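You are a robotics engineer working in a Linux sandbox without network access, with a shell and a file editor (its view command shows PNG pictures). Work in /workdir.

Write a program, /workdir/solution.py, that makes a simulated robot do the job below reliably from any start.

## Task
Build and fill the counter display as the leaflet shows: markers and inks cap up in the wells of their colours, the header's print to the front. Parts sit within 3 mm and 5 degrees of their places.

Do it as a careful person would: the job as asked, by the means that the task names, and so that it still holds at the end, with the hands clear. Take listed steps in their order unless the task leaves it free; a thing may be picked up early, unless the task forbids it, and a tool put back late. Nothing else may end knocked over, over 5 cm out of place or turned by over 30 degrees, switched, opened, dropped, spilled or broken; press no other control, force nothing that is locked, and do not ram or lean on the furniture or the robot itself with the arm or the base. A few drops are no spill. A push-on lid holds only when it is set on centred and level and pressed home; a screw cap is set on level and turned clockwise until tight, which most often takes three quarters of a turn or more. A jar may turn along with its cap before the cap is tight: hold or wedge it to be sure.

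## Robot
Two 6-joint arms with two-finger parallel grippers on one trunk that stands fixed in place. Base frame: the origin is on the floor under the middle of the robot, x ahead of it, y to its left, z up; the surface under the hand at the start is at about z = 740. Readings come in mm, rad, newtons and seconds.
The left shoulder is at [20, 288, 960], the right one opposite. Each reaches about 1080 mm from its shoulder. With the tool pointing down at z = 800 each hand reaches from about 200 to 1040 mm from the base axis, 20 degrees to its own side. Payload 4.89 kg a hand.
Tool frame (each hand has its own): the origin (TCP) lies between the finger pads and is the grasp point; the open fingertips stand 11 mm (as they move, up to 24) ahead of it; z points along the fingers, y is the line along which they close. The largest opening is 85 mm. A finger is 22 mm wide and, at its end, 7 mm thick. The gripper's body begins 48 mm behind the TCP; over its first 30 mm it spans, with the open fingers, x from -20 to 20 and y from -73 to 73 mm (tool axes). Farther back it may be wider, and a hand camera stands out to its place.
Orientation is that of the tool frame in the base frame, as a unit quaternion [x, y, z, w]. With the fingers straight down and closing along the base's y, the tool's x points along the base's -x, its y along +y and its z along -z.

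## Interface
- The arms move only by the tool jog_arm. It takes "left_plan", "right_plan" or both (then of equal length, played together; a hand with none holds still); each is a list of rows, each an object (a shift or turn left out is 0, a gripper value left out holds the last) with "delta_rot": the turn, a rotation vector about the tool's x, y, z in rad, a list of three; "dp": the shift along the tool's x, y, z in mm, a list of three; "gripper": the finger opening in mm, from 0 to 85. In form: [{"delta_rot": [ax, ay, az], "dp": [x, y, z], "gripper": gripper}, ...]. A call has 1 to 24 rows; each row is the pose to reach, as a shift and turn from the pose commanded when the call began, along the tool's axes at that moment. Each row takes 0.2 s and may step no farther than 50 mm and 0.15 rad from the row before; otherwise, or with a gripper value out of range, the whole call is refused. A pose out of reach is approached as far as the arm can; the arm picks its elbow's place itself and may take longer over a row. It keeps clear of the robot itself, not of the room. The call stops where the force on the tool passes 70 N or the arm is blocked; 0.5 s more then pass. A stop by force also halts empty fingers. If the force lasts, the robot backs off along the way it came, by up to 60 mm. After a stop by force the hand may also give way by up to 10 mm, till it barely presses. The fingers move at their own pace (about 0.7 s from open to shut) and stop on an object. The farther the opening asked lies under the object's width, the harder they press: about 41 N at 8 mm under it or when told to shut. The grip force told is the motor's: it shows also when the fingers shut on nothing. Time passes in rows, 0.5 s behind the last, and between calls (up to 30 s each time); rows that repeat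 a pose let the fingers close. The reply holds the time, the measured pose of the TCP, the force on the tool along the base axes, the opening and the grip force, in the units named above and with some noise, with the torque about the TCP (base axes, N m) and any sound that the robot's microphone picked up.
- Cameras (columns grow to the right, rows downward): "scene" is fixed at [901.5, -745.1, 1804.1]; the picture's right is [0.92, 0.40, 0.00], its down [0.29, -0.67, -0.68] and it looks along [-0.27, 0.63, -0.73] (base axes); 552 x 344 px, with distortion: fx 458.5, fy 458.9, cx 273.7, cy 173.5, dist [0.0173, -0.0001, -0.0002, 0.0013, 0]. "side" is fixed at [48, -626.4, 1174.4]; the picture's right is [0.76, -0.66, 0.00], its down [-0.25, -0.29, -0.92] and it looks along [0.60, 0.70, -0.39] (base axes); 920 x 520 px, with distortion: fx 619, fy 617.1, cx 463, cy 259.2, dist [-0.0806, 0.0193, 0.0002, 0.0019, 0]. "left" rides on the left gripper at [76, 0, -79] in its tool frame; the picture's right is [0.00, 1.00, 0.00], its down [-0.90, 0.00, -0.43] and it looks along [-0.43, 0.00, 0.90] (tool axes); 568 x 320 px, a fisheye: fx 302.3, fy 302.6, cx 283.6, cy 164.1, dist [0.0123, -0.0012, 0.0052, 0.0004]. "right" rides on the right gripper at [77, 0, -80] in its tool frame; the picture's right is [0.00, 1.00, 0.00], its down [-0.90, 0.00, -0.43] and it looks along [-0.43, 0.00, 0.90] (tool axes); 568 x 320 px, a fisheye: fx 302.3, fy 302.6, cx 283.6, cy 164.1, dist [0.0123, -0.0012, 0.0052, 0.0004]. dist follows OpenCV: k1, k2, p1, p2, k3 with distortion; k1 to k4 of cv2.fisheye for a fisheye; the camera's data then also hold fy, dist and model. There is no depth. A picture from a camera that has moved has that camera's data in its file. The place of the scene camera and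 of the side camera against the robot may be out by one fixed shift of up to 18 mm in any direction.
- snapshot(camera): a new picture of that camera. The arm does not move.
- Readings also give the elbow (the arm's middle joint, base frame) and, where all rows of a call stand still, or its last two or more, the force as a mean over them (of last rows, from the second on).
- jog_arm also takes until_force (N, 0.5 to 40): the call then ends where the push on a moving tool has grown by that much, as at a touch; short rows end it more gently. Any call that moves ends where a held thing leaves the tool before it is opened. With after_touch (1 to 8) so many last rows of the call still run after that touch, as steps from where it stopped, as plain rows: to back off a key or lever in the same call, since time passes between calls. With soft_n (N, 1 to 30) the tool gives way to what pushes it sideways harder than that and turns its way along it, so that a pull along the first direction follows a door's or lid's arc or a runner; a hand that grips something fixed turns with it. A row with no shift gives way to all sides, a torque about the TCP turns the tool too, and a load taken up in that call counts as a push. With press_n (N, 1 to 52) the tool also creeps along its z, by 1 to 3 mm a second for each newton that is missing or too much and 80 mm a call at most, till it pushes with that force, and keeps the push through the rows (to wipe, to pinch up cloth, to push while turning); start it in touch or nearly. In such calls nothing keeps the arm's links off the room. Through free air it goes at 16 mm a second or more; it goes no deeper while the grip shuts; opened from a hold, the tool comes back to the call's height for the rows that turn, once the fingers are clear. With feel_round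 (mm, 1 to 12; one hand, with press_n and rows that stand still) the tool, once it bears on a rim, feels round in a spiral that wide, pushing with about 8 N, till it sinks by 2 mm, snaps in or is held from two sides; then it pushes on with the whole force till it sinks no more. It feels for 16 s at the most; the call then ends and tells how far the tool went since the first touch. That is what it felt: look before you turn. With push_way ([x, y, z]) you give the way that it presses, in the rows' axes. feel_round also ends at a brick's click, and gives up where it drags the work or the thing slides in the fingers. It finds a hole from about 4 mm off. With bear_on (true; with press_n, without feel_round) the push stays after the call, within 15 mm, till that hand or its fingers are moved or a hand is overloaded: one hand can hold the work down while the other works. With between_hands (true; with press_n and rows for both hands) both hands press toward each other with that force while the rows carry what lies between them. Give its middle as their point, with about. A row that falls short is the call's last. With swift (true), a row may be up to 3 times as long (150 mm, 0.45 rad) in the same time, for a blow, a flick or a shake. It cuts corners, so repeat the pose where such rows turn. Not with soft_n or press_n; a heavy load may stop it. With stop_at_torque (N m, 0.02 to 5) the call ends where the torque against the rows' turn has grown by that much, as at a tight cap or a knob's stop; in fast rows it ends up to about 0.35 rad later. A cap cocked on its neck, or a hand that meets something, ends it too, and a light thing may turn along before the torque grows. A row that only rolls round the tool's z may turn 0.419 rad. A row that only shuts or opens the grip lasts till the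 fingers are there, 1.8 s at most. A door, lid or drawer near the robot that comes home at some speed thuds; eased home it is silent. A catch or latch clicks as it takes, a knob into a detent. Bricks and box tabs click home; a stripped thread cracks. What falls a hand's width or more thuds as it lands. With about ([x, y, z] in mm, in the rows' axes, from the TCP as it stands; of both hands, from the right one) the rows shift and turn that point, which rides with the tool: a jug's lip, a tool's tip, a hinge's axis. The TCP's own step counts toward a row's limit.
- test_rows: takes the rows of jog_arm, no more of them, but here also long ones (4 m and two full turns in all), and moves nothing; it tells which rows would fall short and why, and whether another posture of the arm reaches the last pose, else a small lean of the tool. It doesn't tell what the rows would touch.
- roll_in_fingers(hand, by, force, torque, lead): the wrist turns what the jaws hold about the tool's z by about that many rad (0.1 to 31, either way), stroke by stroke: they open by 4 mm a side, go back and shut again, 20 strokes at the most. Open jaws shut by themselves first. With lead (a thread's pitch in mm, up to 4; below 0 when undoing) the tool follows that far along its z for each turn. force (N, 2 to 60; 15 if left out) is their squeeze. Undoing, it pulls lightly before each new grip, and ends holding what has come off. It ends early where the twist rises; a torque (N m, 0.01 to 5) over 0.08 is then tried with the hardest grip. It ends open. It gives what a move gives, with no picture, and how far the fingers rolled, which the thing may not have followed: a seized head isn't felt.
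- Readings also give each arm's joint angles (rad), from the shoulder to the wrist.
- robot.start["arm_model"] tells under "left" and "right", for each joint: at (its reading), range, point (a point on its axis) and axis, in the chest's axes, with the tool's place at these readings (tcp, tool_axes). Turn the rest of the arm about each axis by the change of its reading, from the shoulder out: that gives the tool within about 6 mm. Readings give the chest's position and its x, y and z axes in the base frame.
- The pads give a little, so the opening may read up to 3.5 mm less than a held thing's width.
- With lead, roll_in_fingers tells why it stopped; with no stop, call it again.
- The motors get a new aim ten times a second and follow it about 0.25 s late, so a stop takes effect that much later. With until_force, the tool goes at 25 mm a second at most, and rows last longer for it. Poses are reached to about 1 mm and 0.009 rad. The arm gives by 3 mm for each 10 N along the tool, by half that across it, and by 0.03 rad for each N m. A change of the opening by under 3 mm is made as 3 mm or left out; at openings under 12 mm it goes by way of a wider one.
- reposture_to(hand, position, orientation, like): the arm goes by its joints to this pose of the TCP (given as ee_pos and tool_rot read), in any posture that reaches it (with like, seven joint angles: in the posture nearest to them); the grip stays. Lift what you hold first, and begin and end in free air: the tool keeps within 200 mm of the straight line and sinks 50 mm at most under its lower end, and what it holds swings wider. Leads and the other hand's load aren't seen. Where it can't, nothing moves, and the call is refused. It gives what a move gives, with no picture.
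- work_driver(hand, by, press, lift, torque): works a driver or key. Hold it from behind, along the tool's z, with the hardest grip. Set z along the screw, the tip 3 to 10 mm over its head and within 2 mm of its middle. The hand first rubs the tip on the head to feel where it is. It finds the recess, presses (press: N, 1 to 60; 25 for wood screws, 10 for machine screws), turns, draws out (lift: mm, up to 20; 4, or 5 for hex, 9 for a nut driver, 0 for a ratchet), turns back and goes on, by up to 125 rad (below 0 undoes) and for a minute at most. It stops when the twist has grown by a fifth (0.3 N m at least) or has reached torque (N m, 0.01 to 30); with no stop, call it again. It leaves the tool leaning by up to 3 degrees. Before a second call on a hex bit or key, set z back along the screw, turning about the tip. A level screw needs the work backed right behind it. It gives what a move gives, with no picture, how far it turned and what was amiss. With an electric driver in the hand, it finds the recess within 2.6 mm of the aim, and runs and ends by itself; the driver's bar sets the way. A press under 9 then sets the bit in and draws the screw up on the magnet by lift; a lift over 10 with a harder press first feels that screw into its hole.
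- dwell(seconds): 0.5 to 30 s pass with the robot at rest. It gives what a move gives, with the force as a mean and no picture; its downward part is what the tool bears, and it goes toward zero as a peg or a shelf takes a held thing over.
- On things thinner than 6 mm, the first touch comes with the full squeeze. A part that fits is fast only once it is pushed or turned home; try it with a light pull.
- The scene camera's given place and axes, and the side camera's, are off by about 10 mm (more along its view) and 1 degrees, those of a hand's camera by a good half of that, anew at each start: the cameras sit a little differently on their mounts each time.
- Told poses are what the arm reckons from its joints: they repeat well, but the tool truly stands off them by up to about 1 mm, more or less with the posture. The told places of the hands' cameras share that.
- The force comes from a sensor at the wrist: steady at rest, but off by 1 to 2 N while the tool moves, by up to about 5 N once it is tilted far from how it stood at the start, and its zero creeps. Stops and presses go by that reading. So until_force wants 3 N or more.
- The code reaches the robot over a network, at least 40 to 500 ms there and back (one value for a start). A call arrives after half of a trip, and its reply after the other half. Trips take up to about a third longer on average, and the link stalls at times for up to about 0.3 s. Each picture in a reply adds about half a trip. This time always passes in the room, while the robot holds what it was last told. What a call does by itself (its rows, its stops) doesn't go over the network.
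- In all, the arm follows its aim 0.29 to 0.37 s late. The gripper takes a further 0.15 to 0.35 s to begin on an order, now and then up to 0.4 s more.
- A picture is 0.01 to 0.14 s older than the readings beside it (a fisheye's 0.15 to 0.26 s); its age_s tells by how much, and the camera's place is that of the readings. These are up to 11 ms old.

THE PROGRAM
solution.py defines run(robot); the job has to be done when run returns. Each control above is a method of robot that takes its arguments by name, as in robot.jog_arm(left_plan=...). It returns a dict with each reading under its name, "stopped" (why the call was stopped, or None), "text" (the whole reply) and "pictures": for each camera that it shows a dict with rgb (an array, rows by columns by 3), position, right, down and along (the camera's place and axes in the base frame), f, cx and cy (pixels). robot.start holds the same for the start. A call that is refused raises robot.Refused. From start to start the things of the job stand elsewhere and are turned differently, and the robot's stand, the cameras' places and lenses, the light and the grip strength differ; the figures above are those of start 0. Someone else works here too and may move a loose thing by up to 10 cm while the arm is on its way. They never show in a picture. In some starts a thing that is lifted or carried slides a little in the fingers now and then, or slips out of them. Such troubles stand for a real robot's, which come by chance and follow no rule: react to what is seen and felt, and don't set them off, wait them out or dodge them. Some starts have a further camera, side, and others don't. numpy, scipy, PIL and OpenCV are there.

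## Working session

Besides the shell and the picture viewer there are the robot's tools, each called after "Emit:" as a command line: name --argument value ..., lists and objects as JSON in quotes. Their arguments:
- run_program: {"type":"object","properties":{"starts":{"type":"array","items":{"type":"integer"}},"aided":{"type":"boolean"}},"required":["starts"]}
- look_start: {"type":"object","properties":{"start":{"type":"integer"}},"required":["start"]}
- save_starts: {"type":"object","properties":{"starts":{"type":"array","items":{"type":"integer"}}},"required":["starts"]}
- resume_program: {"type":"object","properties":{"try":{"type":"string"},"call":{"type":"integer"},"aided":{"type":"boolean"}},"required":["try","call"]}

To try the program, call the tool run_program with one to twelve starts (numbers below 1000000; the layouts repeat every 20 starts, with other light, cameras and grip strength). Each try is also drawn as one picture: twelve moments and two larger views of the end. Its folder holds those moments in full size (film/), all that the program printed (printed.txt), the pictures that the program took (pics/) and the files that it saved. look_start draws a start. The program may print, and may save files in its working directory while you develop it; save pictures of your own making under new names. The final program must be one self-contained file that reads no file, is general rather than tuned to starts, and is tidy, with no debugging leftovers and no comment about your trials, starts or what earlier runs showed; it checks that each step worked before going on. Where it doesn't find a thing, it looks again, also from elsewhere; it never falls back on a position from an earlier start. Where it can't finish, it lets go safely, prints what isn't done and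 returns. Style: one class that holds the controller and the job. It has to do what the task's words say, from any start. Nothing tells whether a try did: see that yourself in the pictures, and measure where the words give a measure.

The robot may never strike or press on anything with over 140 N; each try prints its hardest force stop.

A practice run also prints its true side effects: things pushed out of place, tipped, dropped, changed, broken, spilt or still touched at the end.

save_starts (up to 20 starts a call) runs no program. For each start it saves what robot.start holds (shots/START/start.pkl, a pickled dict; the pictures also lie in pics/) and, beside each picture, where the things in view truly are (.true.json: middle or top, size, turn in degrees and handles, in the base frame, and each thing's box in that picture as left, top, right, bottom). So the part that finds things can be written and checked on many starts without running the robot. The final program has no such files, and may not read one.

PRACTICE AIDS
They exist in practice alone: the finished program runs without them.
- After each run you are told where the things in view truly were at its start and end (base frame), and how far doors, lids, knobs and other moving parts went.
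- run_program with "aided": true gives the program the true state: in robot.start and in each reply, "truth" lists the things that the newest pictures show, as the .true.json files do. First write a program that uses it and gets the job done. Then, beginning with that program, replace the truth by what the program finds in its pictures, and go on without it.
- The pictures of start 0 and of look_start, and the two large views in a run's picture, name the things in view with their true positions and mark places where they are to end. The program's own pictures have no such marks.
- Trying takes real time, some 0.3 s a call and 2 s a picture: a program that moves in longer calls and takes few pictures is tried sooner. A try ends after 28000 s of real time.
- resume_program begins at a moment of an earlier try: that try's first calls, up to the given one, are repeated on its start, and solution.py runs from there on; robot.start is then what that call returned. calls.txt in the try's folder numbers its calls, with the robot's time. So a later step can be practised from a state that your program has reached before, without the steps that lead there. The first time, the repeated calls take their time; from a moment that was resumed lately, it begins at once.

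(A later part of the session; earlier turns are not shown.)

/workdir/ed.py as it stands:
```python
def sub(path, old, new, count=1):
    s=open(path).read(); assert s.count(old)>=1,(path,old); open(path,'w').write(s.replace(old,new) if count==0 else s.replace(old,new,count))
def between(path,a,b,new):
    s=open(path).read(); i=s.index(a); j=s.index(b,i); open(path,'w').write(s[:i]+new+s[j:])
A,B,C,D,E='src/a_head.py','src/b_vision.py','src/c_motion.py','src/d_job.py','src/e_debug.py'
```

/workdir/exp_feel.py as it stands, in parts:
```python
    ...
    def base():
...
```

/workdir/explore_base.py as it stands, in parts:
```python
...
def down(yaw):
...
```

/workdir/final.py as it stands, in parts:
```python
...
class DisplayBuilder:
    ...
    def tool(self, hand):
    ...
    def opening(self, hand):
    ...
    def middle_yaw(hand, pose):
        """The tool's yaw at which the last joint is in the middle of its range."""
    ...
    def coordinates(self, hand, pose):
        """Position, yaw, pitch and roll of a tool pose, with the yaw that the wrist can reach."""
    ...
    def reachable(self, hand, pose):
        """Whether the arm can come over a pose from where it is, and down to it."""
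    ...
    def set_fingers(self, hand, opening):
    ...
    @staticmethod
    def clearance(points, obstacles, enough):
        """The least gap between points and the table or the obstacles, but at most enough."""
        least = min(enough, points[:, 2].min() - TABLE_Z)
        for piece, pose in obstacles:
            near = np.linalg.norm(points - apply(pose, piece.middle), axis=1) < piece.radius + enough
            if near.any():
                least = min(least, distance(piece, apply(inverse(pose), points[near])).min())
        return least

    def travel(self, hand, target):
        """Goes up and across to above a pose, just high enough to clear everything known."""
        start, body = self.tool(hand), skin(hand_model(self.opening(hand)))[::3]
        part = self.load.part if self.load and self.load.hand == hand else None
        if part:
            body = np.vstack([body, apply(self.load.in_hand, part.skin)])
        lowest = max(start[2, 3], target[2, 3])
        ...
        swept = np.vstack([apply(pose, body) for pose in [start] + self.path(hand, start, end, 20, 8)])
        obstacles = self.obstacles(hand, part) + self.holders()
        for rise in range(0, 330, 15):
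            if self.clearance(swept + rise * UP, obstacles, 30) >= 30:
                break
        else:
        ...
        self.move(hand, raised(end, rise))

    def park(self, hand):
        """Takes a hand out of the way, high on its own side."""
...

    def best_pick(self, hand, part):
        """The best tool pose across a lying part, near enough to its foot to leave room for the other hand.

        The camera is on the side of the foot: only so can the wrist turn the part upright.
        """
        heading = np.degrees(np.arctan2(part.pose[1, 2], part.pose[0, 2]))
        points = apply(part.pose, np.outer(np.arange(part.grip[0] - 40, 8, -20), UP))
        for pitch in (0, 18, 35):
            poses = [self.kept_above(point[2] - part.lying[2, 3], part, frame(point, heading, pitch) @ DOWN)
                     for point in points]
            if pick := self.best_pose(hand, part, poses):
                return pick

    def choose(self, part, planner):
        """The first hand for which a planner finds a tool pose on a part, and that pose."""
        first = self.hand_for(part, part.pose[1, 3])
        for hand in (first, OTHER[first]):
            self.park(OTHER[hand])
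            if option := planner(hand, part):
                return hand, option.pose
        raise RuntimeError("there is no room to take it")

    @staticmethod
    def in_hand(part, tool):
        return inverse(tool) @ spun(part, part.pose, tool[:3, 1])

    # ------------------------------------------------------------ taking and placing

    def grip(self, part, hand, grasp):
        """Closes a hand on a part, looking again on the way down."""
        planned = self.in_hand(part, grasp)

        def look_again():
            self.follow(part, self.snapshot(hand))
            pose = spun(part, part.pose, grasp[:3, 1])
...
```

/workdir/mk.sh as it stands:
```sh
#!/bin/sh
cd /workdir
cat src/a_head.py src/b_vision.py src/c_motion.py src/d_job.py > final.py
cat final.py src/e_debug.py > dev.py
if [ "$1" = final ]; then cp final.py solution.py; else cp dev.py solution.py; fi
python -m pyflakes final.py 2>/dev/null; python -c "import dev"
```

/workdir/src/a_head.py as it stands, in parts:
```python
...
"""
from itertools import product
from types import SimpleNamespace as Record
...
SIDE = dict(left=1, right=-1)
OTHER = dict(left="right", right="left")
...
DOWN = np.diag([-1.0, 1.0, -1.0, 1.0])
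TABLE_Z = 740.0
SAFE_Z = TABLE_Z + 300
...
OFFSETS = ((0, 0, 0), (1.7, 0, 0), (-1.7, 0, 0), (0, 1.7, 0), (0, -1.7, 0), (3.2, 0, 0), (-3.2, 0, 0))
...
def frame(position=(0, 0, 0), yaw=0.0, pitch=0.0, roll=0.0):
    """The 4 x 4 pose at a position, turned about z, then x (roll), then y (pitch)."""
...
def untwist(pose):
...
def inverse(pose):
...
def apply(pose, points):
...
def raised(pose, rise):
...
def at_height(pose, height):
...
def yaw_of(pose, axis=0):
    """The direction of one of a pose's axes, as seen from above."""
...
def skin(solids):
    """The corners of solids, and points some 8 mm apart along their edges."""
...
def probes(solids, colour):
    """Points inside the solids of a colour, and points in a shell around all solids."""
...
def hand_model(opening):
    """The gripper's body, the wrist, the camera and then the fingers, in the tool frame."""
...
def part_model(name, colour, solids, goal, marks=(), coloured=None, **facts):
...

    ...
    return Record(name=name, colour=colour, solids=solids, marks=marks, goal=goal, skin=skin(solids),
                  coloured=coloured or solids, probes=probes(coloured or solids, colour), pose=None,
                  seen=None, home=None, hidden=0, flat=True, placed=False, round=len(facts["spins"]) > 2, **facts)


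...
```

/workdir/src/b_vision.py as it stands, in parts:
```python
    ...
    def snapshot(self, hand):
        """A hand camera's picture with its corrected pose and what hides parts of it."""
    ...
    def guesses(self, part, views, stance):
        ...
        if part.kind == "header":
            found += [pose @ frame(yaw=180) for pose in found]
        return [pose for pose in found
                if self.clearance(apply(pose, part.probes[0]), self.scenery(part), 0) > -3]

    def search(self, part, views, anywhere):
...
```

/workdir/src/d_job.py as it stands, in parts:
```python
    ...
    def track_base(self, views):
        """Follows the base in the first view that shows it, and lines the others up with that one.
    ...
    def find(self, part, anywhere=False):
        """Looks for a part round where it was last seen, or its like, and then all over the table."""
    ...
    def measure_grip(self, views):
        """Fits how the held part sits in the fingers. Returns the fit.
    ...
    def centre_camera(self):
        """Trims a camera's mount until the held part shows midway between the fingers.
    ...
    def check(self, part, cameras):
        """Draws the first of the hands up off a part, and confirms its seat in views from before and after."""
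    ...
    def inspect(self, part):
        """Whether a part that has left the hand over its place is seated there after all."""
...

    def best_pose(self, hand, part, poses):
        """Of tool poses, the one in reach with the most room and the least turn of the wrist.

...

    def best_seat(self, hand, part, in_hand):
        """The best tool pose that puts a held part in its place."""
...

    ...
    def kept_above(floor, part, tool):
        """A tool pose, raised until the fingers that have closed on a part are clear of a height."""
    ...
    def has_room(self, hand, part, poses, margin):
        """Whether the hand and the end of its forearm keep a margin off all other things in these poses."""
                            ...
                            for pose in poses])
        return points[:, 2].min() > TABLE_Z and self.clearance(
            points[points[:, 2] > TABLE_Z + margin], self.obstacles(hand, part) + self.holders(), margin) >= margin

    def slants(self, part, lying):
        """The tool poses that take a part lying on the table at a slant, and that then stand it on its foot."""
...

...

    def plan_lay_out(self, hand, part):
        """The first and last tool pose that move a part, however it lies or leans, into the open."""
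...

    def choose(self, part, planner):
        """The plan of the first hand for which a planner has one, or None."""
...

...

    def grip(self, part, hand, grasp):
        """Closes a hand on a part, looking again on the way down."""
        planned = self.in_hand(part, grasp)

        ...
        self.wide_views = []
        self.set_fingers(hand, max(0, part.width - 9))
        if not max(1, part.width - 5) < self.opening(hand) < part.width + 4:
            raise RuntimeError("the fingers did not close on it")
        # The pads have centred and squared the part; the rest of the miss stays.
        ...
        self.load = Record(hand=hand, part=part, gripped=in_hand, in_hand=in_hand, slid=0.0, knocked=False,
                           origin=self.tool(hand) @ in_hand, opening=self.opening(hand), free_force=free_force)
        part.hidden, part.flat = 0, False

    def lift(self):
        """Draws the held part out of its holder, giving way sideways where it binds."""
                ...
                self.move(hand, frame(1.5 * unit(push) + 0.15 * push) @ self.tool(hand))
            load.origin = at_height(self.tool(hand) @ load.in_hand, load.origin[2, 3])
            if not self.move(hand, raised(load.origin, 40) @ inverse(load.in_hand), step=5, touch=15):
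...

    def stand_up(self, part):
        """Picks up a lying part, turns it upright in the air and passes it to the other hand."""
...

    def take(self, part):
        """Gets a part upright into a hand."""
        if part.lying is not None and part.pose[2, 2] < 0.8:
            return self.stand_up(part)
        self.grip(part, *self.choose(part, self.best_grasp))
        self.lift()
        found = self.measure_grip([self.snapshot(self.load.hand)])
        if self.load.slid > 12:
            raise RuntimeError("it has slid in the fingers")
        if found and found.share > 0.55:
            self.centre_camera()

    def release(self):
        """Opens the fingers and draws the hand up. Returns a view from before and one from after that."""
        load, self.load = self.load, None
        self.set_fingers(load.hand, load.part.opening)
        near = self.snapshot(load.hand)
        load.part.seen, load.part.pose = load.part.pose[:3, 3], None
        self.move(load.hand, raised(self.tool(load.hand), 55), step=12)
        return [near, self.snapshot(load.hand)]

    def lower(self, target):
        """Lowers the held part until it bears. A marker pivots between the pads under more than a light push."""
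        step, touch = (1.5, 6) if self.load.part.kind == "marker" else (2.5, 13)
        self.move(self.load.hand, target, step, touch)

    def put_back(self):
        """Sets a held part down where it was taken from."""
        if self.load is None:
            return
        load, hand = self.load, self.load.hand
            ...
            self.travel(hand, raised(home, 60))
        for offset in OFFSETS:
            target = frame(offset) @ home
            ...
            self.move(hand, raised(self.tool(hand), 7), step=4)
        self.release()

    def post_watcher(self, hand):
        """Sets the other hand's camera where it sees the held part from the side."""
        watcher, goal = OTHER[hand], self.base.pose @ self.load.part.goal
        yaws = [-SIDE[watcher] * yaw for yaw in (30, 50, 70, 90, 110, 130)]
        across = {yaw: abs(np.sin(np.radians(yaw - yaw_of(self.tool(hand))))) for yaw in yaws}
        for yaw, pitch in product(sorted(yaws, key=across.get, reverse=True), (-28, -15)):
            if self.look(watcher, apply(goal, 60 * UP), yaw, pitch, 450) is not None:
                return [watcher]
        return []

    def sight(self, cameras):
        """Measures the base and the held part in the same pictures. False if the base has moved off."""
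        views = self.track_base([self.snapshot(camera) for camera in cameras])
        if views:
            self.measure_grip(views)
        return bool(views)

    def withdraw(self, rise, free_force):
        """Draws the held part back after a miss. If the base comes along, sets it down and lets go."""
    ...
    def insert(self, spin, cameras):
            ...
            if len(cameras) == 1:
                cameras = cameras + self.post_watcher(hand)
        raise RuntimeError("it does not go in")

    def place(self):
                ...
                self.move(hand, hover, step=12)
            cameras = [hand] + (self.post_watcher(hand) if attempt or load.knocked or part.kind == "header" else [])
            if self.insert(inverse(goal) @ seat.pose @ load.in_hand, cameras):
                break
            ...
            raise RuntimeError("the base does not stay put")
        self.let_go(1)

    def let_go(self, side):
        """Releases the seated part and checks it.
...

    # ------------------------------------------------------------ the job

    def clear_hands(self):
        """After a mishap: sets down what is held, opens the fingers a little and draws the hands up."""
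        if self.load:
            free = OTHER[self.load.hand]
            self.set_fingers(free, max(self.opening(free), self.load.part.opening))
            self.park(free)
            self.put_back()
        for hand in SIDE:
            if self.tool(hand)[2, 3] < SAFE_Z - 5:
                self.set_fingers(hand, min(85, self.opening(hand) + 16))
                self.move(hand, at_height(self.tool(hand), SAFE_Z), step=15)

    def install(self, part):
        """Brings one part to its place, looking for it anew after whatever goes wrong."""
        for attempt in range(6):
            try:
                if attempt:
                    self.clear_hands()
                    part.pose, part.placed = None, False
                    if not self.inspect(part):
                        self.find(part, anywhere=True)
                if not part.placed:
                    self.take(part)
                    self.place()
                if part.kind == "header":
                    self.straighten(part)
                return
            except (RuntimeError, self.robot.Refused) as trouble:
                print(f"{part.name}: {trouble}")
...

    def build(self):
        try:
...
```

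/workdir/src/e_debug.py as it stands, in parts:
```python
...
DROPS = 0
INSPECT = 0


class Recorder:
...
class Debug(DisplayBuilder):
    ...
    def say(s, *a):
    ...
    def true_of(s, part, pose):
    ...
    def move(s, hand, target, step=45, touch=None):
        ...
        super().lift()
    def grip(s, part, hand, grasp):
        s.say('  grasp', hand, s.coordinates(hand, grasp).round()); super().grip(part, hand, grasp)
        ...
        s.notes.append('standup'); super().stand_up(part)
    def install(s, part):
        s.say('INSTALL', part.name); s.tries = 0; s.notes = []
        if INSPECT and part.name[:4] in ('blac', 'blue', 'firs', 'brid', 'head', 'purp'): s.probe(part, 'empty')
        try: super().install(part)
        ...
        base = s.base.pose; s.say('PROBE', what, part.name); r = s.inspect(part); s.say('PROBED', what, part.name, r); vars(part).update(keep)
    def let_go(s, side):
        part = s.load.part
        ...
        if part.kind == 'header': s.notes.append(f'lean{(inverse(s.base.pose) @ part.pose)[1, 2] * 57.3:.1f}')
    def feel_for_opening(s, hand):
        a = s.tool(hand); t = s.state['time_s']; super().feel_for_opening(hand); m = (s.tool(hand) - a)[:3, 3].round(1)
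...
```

```bash
cd /workdir && cat > e1.py <<'EOF'
from ed import *
# best_pose with extra costs
between(D, "    def best_pose(self, hand, part, poses):", "    def best_seat(", '''    def best_pose(self, hand, part, poses, costs=repeat(0)):
        """Of tool poses, the one in reach with the most room, the least turn of the wrist and the least cost.

        Poses like those that have failed before are shunned.
        """
        body, obstacles, holders = skin(hand_model(part.opening)), self.obstacles(hand, part), self.holders(part)
        ranked = []
        for pose, cost in zip(poses, costs):
            turn = abs(self.coordinates(hand, pose)[3] - self.middle_yaw(hand, pose))
            points = np.vstack([apply(pose, body), apply(raised(pose, 30), body)])
            if turn < 170 and abs(pose[2, 1]) < 0.2 and (gap := self.clearance(points, obstacles, 10)) > 0:
                repeats = sum(np.linalg.norm((pose - other)[:3, 3]) < 8 and abs(pose[:3, 1] @ other[:3, 1]) > 0.9
                              for other in self.shunned)
                cost += 10 - self.clearance(points, holders, gap) + (turn / 80) ** 2 + 12 * repeats
                ranked.append(Record(pose=pose, cost=cost))
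        ranked.sort(key=lambda option: option.cost)
        return next((option for option in ranked if self.reachable(hand, option.pose)), None)

''')
sub(A, "from itertools import product", "from itertools import product, repeat")
between(D, "    def plan_lay_out(self, hand, part):", "    def choose(", '''    def best_pick(self, hand, part):
        """The tool pose that takes a part by its sides from above, however it lies or leans."""
        along, heights = part.skin[:, part.axis], apply(part.pose, part.skin)[:, 2]
        middle, reach = (along.max() + along.min()) / 2, np.ptp(along) / 2 - 12
        poses, costs = [], []
        for shift, rise, turn, pitch in product(np.linspace(-reach, reach, 7), (0, 4), (0, 180), (0, -18, 18, -35, 35)):
            spot = apply(part.pose, (middle + shift) * np.eye(3)[part.axis])
            pose = frame(spot, yaw_of(part.pose, part.axis) + turn, pitch) @ DOWN
            poses.append(self.kept_above(heights[abs(along - middle - shift) < 12].min() + rise, part, pose))
            costs.append(abs(shift) / 15 + rise / 2 + abs(pitch) / 10)
        return self.best_pose(hand, part, poses, costs)

    def plan_lay_out(self, hand, part):
        """The first and last tool pose that move a part to the nearest open place among the holders."""
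        pick = part.kind != "header" and self.best_pick(hand, part)
        if not pick:
            return None
        heading, points = yaw_of(part.pose, part.axis), apply(part.pose, part.skin)
        middle = np.r_[points.mean(0)[:2], points[:, 2].min()]
        homes = np.array([other.home[:2, 3] for other in self.parts if other.home is not None])
        spots = product(*map(np.arange, homes.min(0) - (20, 160), homes.max(0) + (20, 160), (30, 30)))
        spots, holders = sorted(spots, key=lambda spot: np.linalg.norm(middle[:2] - spot)), self.holders()
        for margin, spot, turn in product((35, 18), spots, (90, -90)):
            place = frame((*spot, TABLE_Z))
            shift = place @ frame(yaw=self.middle_yaw(hand, place @ DOWN) + turn) @ inverse(frame(middle, heading))
            if self.clearance(apply(shift, points), self.obstacles(hand, part) + holders, margin, False) < margin:
                continue
            poses = [shift @ pick.pose]
            if part.lying is not None:
                poses += self.slants(part, at_height(shift @ frame(part.pose[:3, 3], heading), TABLE_Z) @ part.lying)
            if self.has_room(hand, part, poses, margin) and all(self.reachable(hand, pose) for pose in poses):
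                return Record(pose=pick.pose, end=poses[0])

''')
between(D, "        return points[:, 2].min() > TABLE_Z and self.clearance(", "    def slants(", '''        obstacles = self.obstacles(hand, part) + self.holders()
        return points[:, 2].min() > TABLE_Z - 2 and self.clearance(points, obstacles, margin, False) >= margin

''')
between(C, "    def clearance(points, obstacles, enough):", "        for piece, pose in obstacles:", '''    def clearance(points, obstacles, enough, table=True):
        """The least gap between points and the obstacles or the table, but at most enough."""
        least = min(enough, points[:, 2].min() - TABLE_Z) if table else enough
''')
sub(A, '''                  coloured=coloured or solids, probes=probes(coloured or solids, colour), pose=None,
                  seen=None, home=None, hidden=0, flat=True, placed=False, round=len(facts["spins"]) > 2, **facts)''',
'''                  coloured=coloured or solids, probes=probes(coloured or solids, colour),
                  axis=int(np.ptp(skin(solids), axis=0).argmax()), round=len(facts["spins"]) > 2,
                  pose=None, seen=None, home=None, hidden=0, flat=True, placed=False, **facts)''')
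# grip
sub(D, '''        self.set_fingers(hand, max(0, part.width - 9))
        if not max(1, part.width - 5) < self.opening(hand) < part.width + 4:
''', '''        self.set_fingers(hand, max(0, width - 9))
        if not max(1, width - 5) < self.opening(hand) < part.width + 4:
''')
sub(D, '''    def grip(self, part, hand, grasp):
        """Closes a hand on a part, looking again on the way down."""''', '''    def grip(self, part, hand, grasp, width):
        """Closes a hand on a part that is at least so wide there, looking again on the way down."""''')
between(D, "    def stand_up(self, part):", "    def lower(self, target):", '''    def take(self, part):
        """Gets an upright part into a hand. False if it can't be gripped as it is."""
        grasp = part.pose[2, 2] > 0.8 and self.choose(part, self.best_grasp)
        if not grasp:
            return False
        self.grip(part, grasp.hand, grasp.pose, part.width)
        self.lift()
        found = self.measure_grip([self.snapshot(grasp.hand)])
        if self.load.slid > 12:
            raise RuntimeError("it has slid in the fingers")
        if found and found.share > 0.55:
            self.centre_camera()
        return True

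    def rearrange(self, part):
        """Stands a fallen part up on the table or, where there is no room for that, moves it into the open."""
        plan = self.choose(part, self.plan_stand_up) or self.choose(part, self.plan_lay_out)
        if not plan:
            raise RuntimeError("there is no room to take hold of it")
        self.grip(part, plan.hand, plan.pose, part.width / 2)
        self.lift()
        self.load.origin = plan.end @ self.load.in_hand
        self.put_down()

    def release(self):
        load, self.load = self.load, None
        self.set_fingers(load.hand, load.part.opening)
        load.part.seen = load.part.pose[:3, 3]

''')
between(D, "    def put_back(self):", "        for offset in OFFSETS:", '''    def put_down(self):
        """Sets a held part down at its rest: where it was taken from, unless it was given a new one."""
        if self.load is None:
            return
        load, hand = self.load, self.load.hand
        home = load.origin @ inverse(load.in_hand)
        off = untwist(inverse(home) @ self.tool(hand))
        if np.linalg.norm((home - self.tool(hand))[:2, 3]) > 25 or np.linalg.norm(off[3:]) > 0.2:
            self.travel(hand, raised(home, 60))
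            self.move(hand, raised(home, 60), step=12)
''')
sub(D, "self.put_back", "self.put_down", 0)
sub(D, "load.origin", "load.rest", 0)
sub(D, "origin=self.tool(hand) @ in_hand", "rest=self.tool(hand) @ in_hand")
sub(D, '''    def post_watcher(self, hand):
        """Sets the other hand's camera where it sees the held part from the side."""
        watcher, goal = OTHER[hand], self.base.pose @ self.load.part.goal''', '''    def post_watcher(self, hand, part):
        """Sets the other hand's camera where it sees a part's place from the side."""
        watcher, goal = OTHER[hand], self.base.pose @ part.goal''')
sub(D, "cameras = cameras + self.post_watcher(hand)", "cameras += self.post_watcher(hand, part)")
sub(D, '''            cameras = [hand] + (self.post_watcher(hand) if attempt or load.knocked or part.kind == "header" else [])
''', '''            cameras = [hand] + (self.post_watcher(hand, part) if attempt or part.kind == "header" else [])
''')
between(D, "        self.let_go(1)\n", "    # ------------------------------------------------------------ the job", '''        self.release()
        if part.kind == "header":
            self.straighten(hand, part)
        if not self.check(part, cameras):
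            raise RuntimeError("it does not show in its place")

    def straighten(self, hand, part):
        """Takes the lean out of the header with the open fingers.

        Tipped right over to one side, its foot slides to the far wall of the slot; tipped back, it then
        rests nearly upright against that wall.
        """
        self.track_base([self.snapshot(hand)])
        goal, play = self.base.pose @ part.goal, (self.opening(hand) - part.width) / 2
        across = apply(inverse(goal), self.tool(hand)[:3, 3])[1]
        middle = frame(-across * goal[:3, 1]) @ self.tool(hand)
        for shift in (play + 6, -play - 2.2, 0):
            self.move(hand, frame(shift * goal[:3, 1]) @ middle, step=2)

''')
between(D, "    def clear_hands(self):", "    def build(self):", '''    def clear_hands(self):
        """Sets down what is held, opens the fingers a little and draws the hands up."""
        if self.load:
            self.park(OTHER[self.load.hand])
            self.put_down()
        for hand in SIDE:
            if self.tool(hand)[2, 3] < SAFE_Z - 5:
                self.set_fingers(hand, min(85, self.opening(hand) + 8))
                self.move(hand, at_height(self.tool(hand), SAFE_Z), step=15)

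    def install(self, part):
        """Brings one part to its place, looking for it anew after whatever goes wrong."""
        for attempt in range(9):
            try:
                if attempt:
                    self.clear_hands()
                    part.pose = None
                    if self.inspect(part):
                        return
                    self.find(part, anywhere=True)
                if self.take(part):
                    return self.place()
                self.rearrange(part)
            except (RuntimeError, self.robot.Refused) as trouble:
                print(f"{part.name}: {trouble}")
        raise RuntimeError(f"the {part.name} could not be put in")

''')
# flipped lying hypotheses
sub(B, '''            found += [pose @ frame(yaw=180) for pose in found]
''', '''            found += [pose @ frame(yaw=180) for pose in found]
        elif stance[2, 2] < 0.1:
            found += [pose @ frame((0, 0, part.skin[:, 2].max()), pitch=180) for pose in found[:5]]
''')
EOF
python e1.py && grep -n "origin\|knocked\|put_back\|let_go" src/[a-d]*.py
```

```text
src/a_head.py:195:    """A part, with its origin in the middle of its foot and its goal in the base's frame.
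src/b_vision.py:247:        """The poses in a stance (a pose over the origin) that best explain the part's colour."""
src/d_job.py:123:        pivots = load.knocked and len(views) > 1
src/d_job.py:343:        self.load = Record(hand=hand, part=part, gripped=in_hand, in_hand=in_hand, slid=0.0, knocked=False,
src/d_job.py:470:            load.knocked = True
```

```bash
cd /workdir && cat > e2.py <<'EOF'
from ed import *
sub(D, '''            if self.tool(hand)[2, 3] < SAFE_Z - 5:
                self.set_fingers(hand, min(85, self.opening(hand) + 8))
''', '''            if self.state[f"{hand}_finger_force"] > 3:
                self.set_fingers(hand, min(85, self.opening(hand) + 16))
            if self.tool(hand)[2, 3] < SAFE_Z - 5:
''')
sub(D, '"""Sets down what is held, opens the fingers a little and draws the hands up."""', '"""Sets down what is held, eases any other grip and draws the hands up."""')
between(E, "    def grip(s, part, hand, grasp):", "    def install(s, part):", '''    def grip(s, part, hand, grasp, width):
        s.say('  grasp', hand, s.coordinates(hand, grasp).round(), 'part', part.pose[:3, 3].round(), part.pose[:3, 2].round(2), 'flat', part.flat); super().grip(part, hand, grasp, width)
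    def rearrange(s, part):
        s.say('REARRANGE', part.name, s.true_of(part, part.pose)); super().rearrange(part)
    def plan_stand_up(s, hand, part):
        r = super().plan_stand_up(hand, part); s.say('  plan_stand_up', hand, r and s.coordinates(hand, r.end).round())
        if r: s.notes.append('standup')
        return r
    def plan_lay_out(s, hand, part):
        t = time.process_time(); r = super().plan_lay_out(hand, part); s.say('  plan_lay_out', hand, r and s.coordinates(hand, r.end).round(), round(time.process_time() - t))
        if r: s.notes.append('layout')
        return r
''')
sub(E, "        s.say('INSTALL', part.name); s.tries = 0; s.notes = []\n", "        if ONLY and part.kind not in ONLY: return\n        s.say('INSTALL', part.name); s.tries = 0; s.notes = []\n")
between(E, "    def let_go(s, side):", "    def feel_for_opening(", '''    def header_truth(s, part):
        s.snapshot(part.hand); T = s.robot.truth
        h = [t for t in T if 'header' in t['name']]; b = [t for t in T if 'base' in t['name']]
        if not (h and b): return 'no truth'
        y = s.base.pose[:3, 1]
        return f"true off {(np.array(h[0]['centre']) - b[0]['centre']) @ y - 56:.1f} tilt {h[0]['tilt']}"
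    def straighten(s, hand, part):
        goal = s.base.pose @ part.goal
        s.notes.append(f"before: {s.header_truth(part)} across {apply(inverse(goal), s.tool(hand)[:3, 3])[1]:.1f};")
        super().straighten(hand, part)
        s.notes.append(f'after: {s.header_truth(part)};')
    def check(s, part, cameras):
        r = super().check(part, cameras)
        if r and part.kind == 'header': s.notes.append(f'seen lean{(inverse(s.base.pose) @ part.pose)[1, 2] * 57.3:.1f}')
        return r
''')
sub(E, "INSPECT = 0\n", "INSPECT = 0\nONLY = ()\n")
EOF
python e2.py && sed -i "s/^ONLY = .*/ONLY = ('header',)/" src/e_debug.py && ./mk.sh && cat runs/018_start1000/printed.txt; python - <<'EOF'
import pickle
log=pickle.load(open('/workdir/runs/018_start1000/log.pkl','rb'))
print(log[-1][2].keys()); print([ (t['name']) for t in log[-1][2]['truth']])
print(sorted(set(round(l[2].get('right_finger_force',0)) for l in log)))
EOF
```

```text
red marker tries 1 slid3
header: it is not where it was
header tries 1 lean1.0
The display is built and filled.
dict_keys(['stopped', 'time_s', 'left_ee_pos', 'left_tool_rot', 'left_contact_force', 'left_moment', 'left_opening', 'left_finger_force', 'left_joint angles', 'left_elbow', 'right_ee_pos', 'right_tool_rot', 'right_contact_force', 'right_moment', 'right_opening', 'right_finger_force', 'right_joint angles', 'right_elbow', "left joints allow a turn about the tool's z of", 'chest position', 'chest axes', 'truth', 'pictures'])
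['white display base', 'teal side cheek', 'teal side cheek', 'printed header board', 'teal marker bridge', 'black refill marker', 'blue refill marker', 'green refill marker', 'orange refill marker', 'red refill marker', 'purple refill marker', 'black ink refill', 'blue ink refill', 'red ink refill', 'ink bottle tray']
[0, 14, 15, 16, 17, 18, 19, 20, 21]
```

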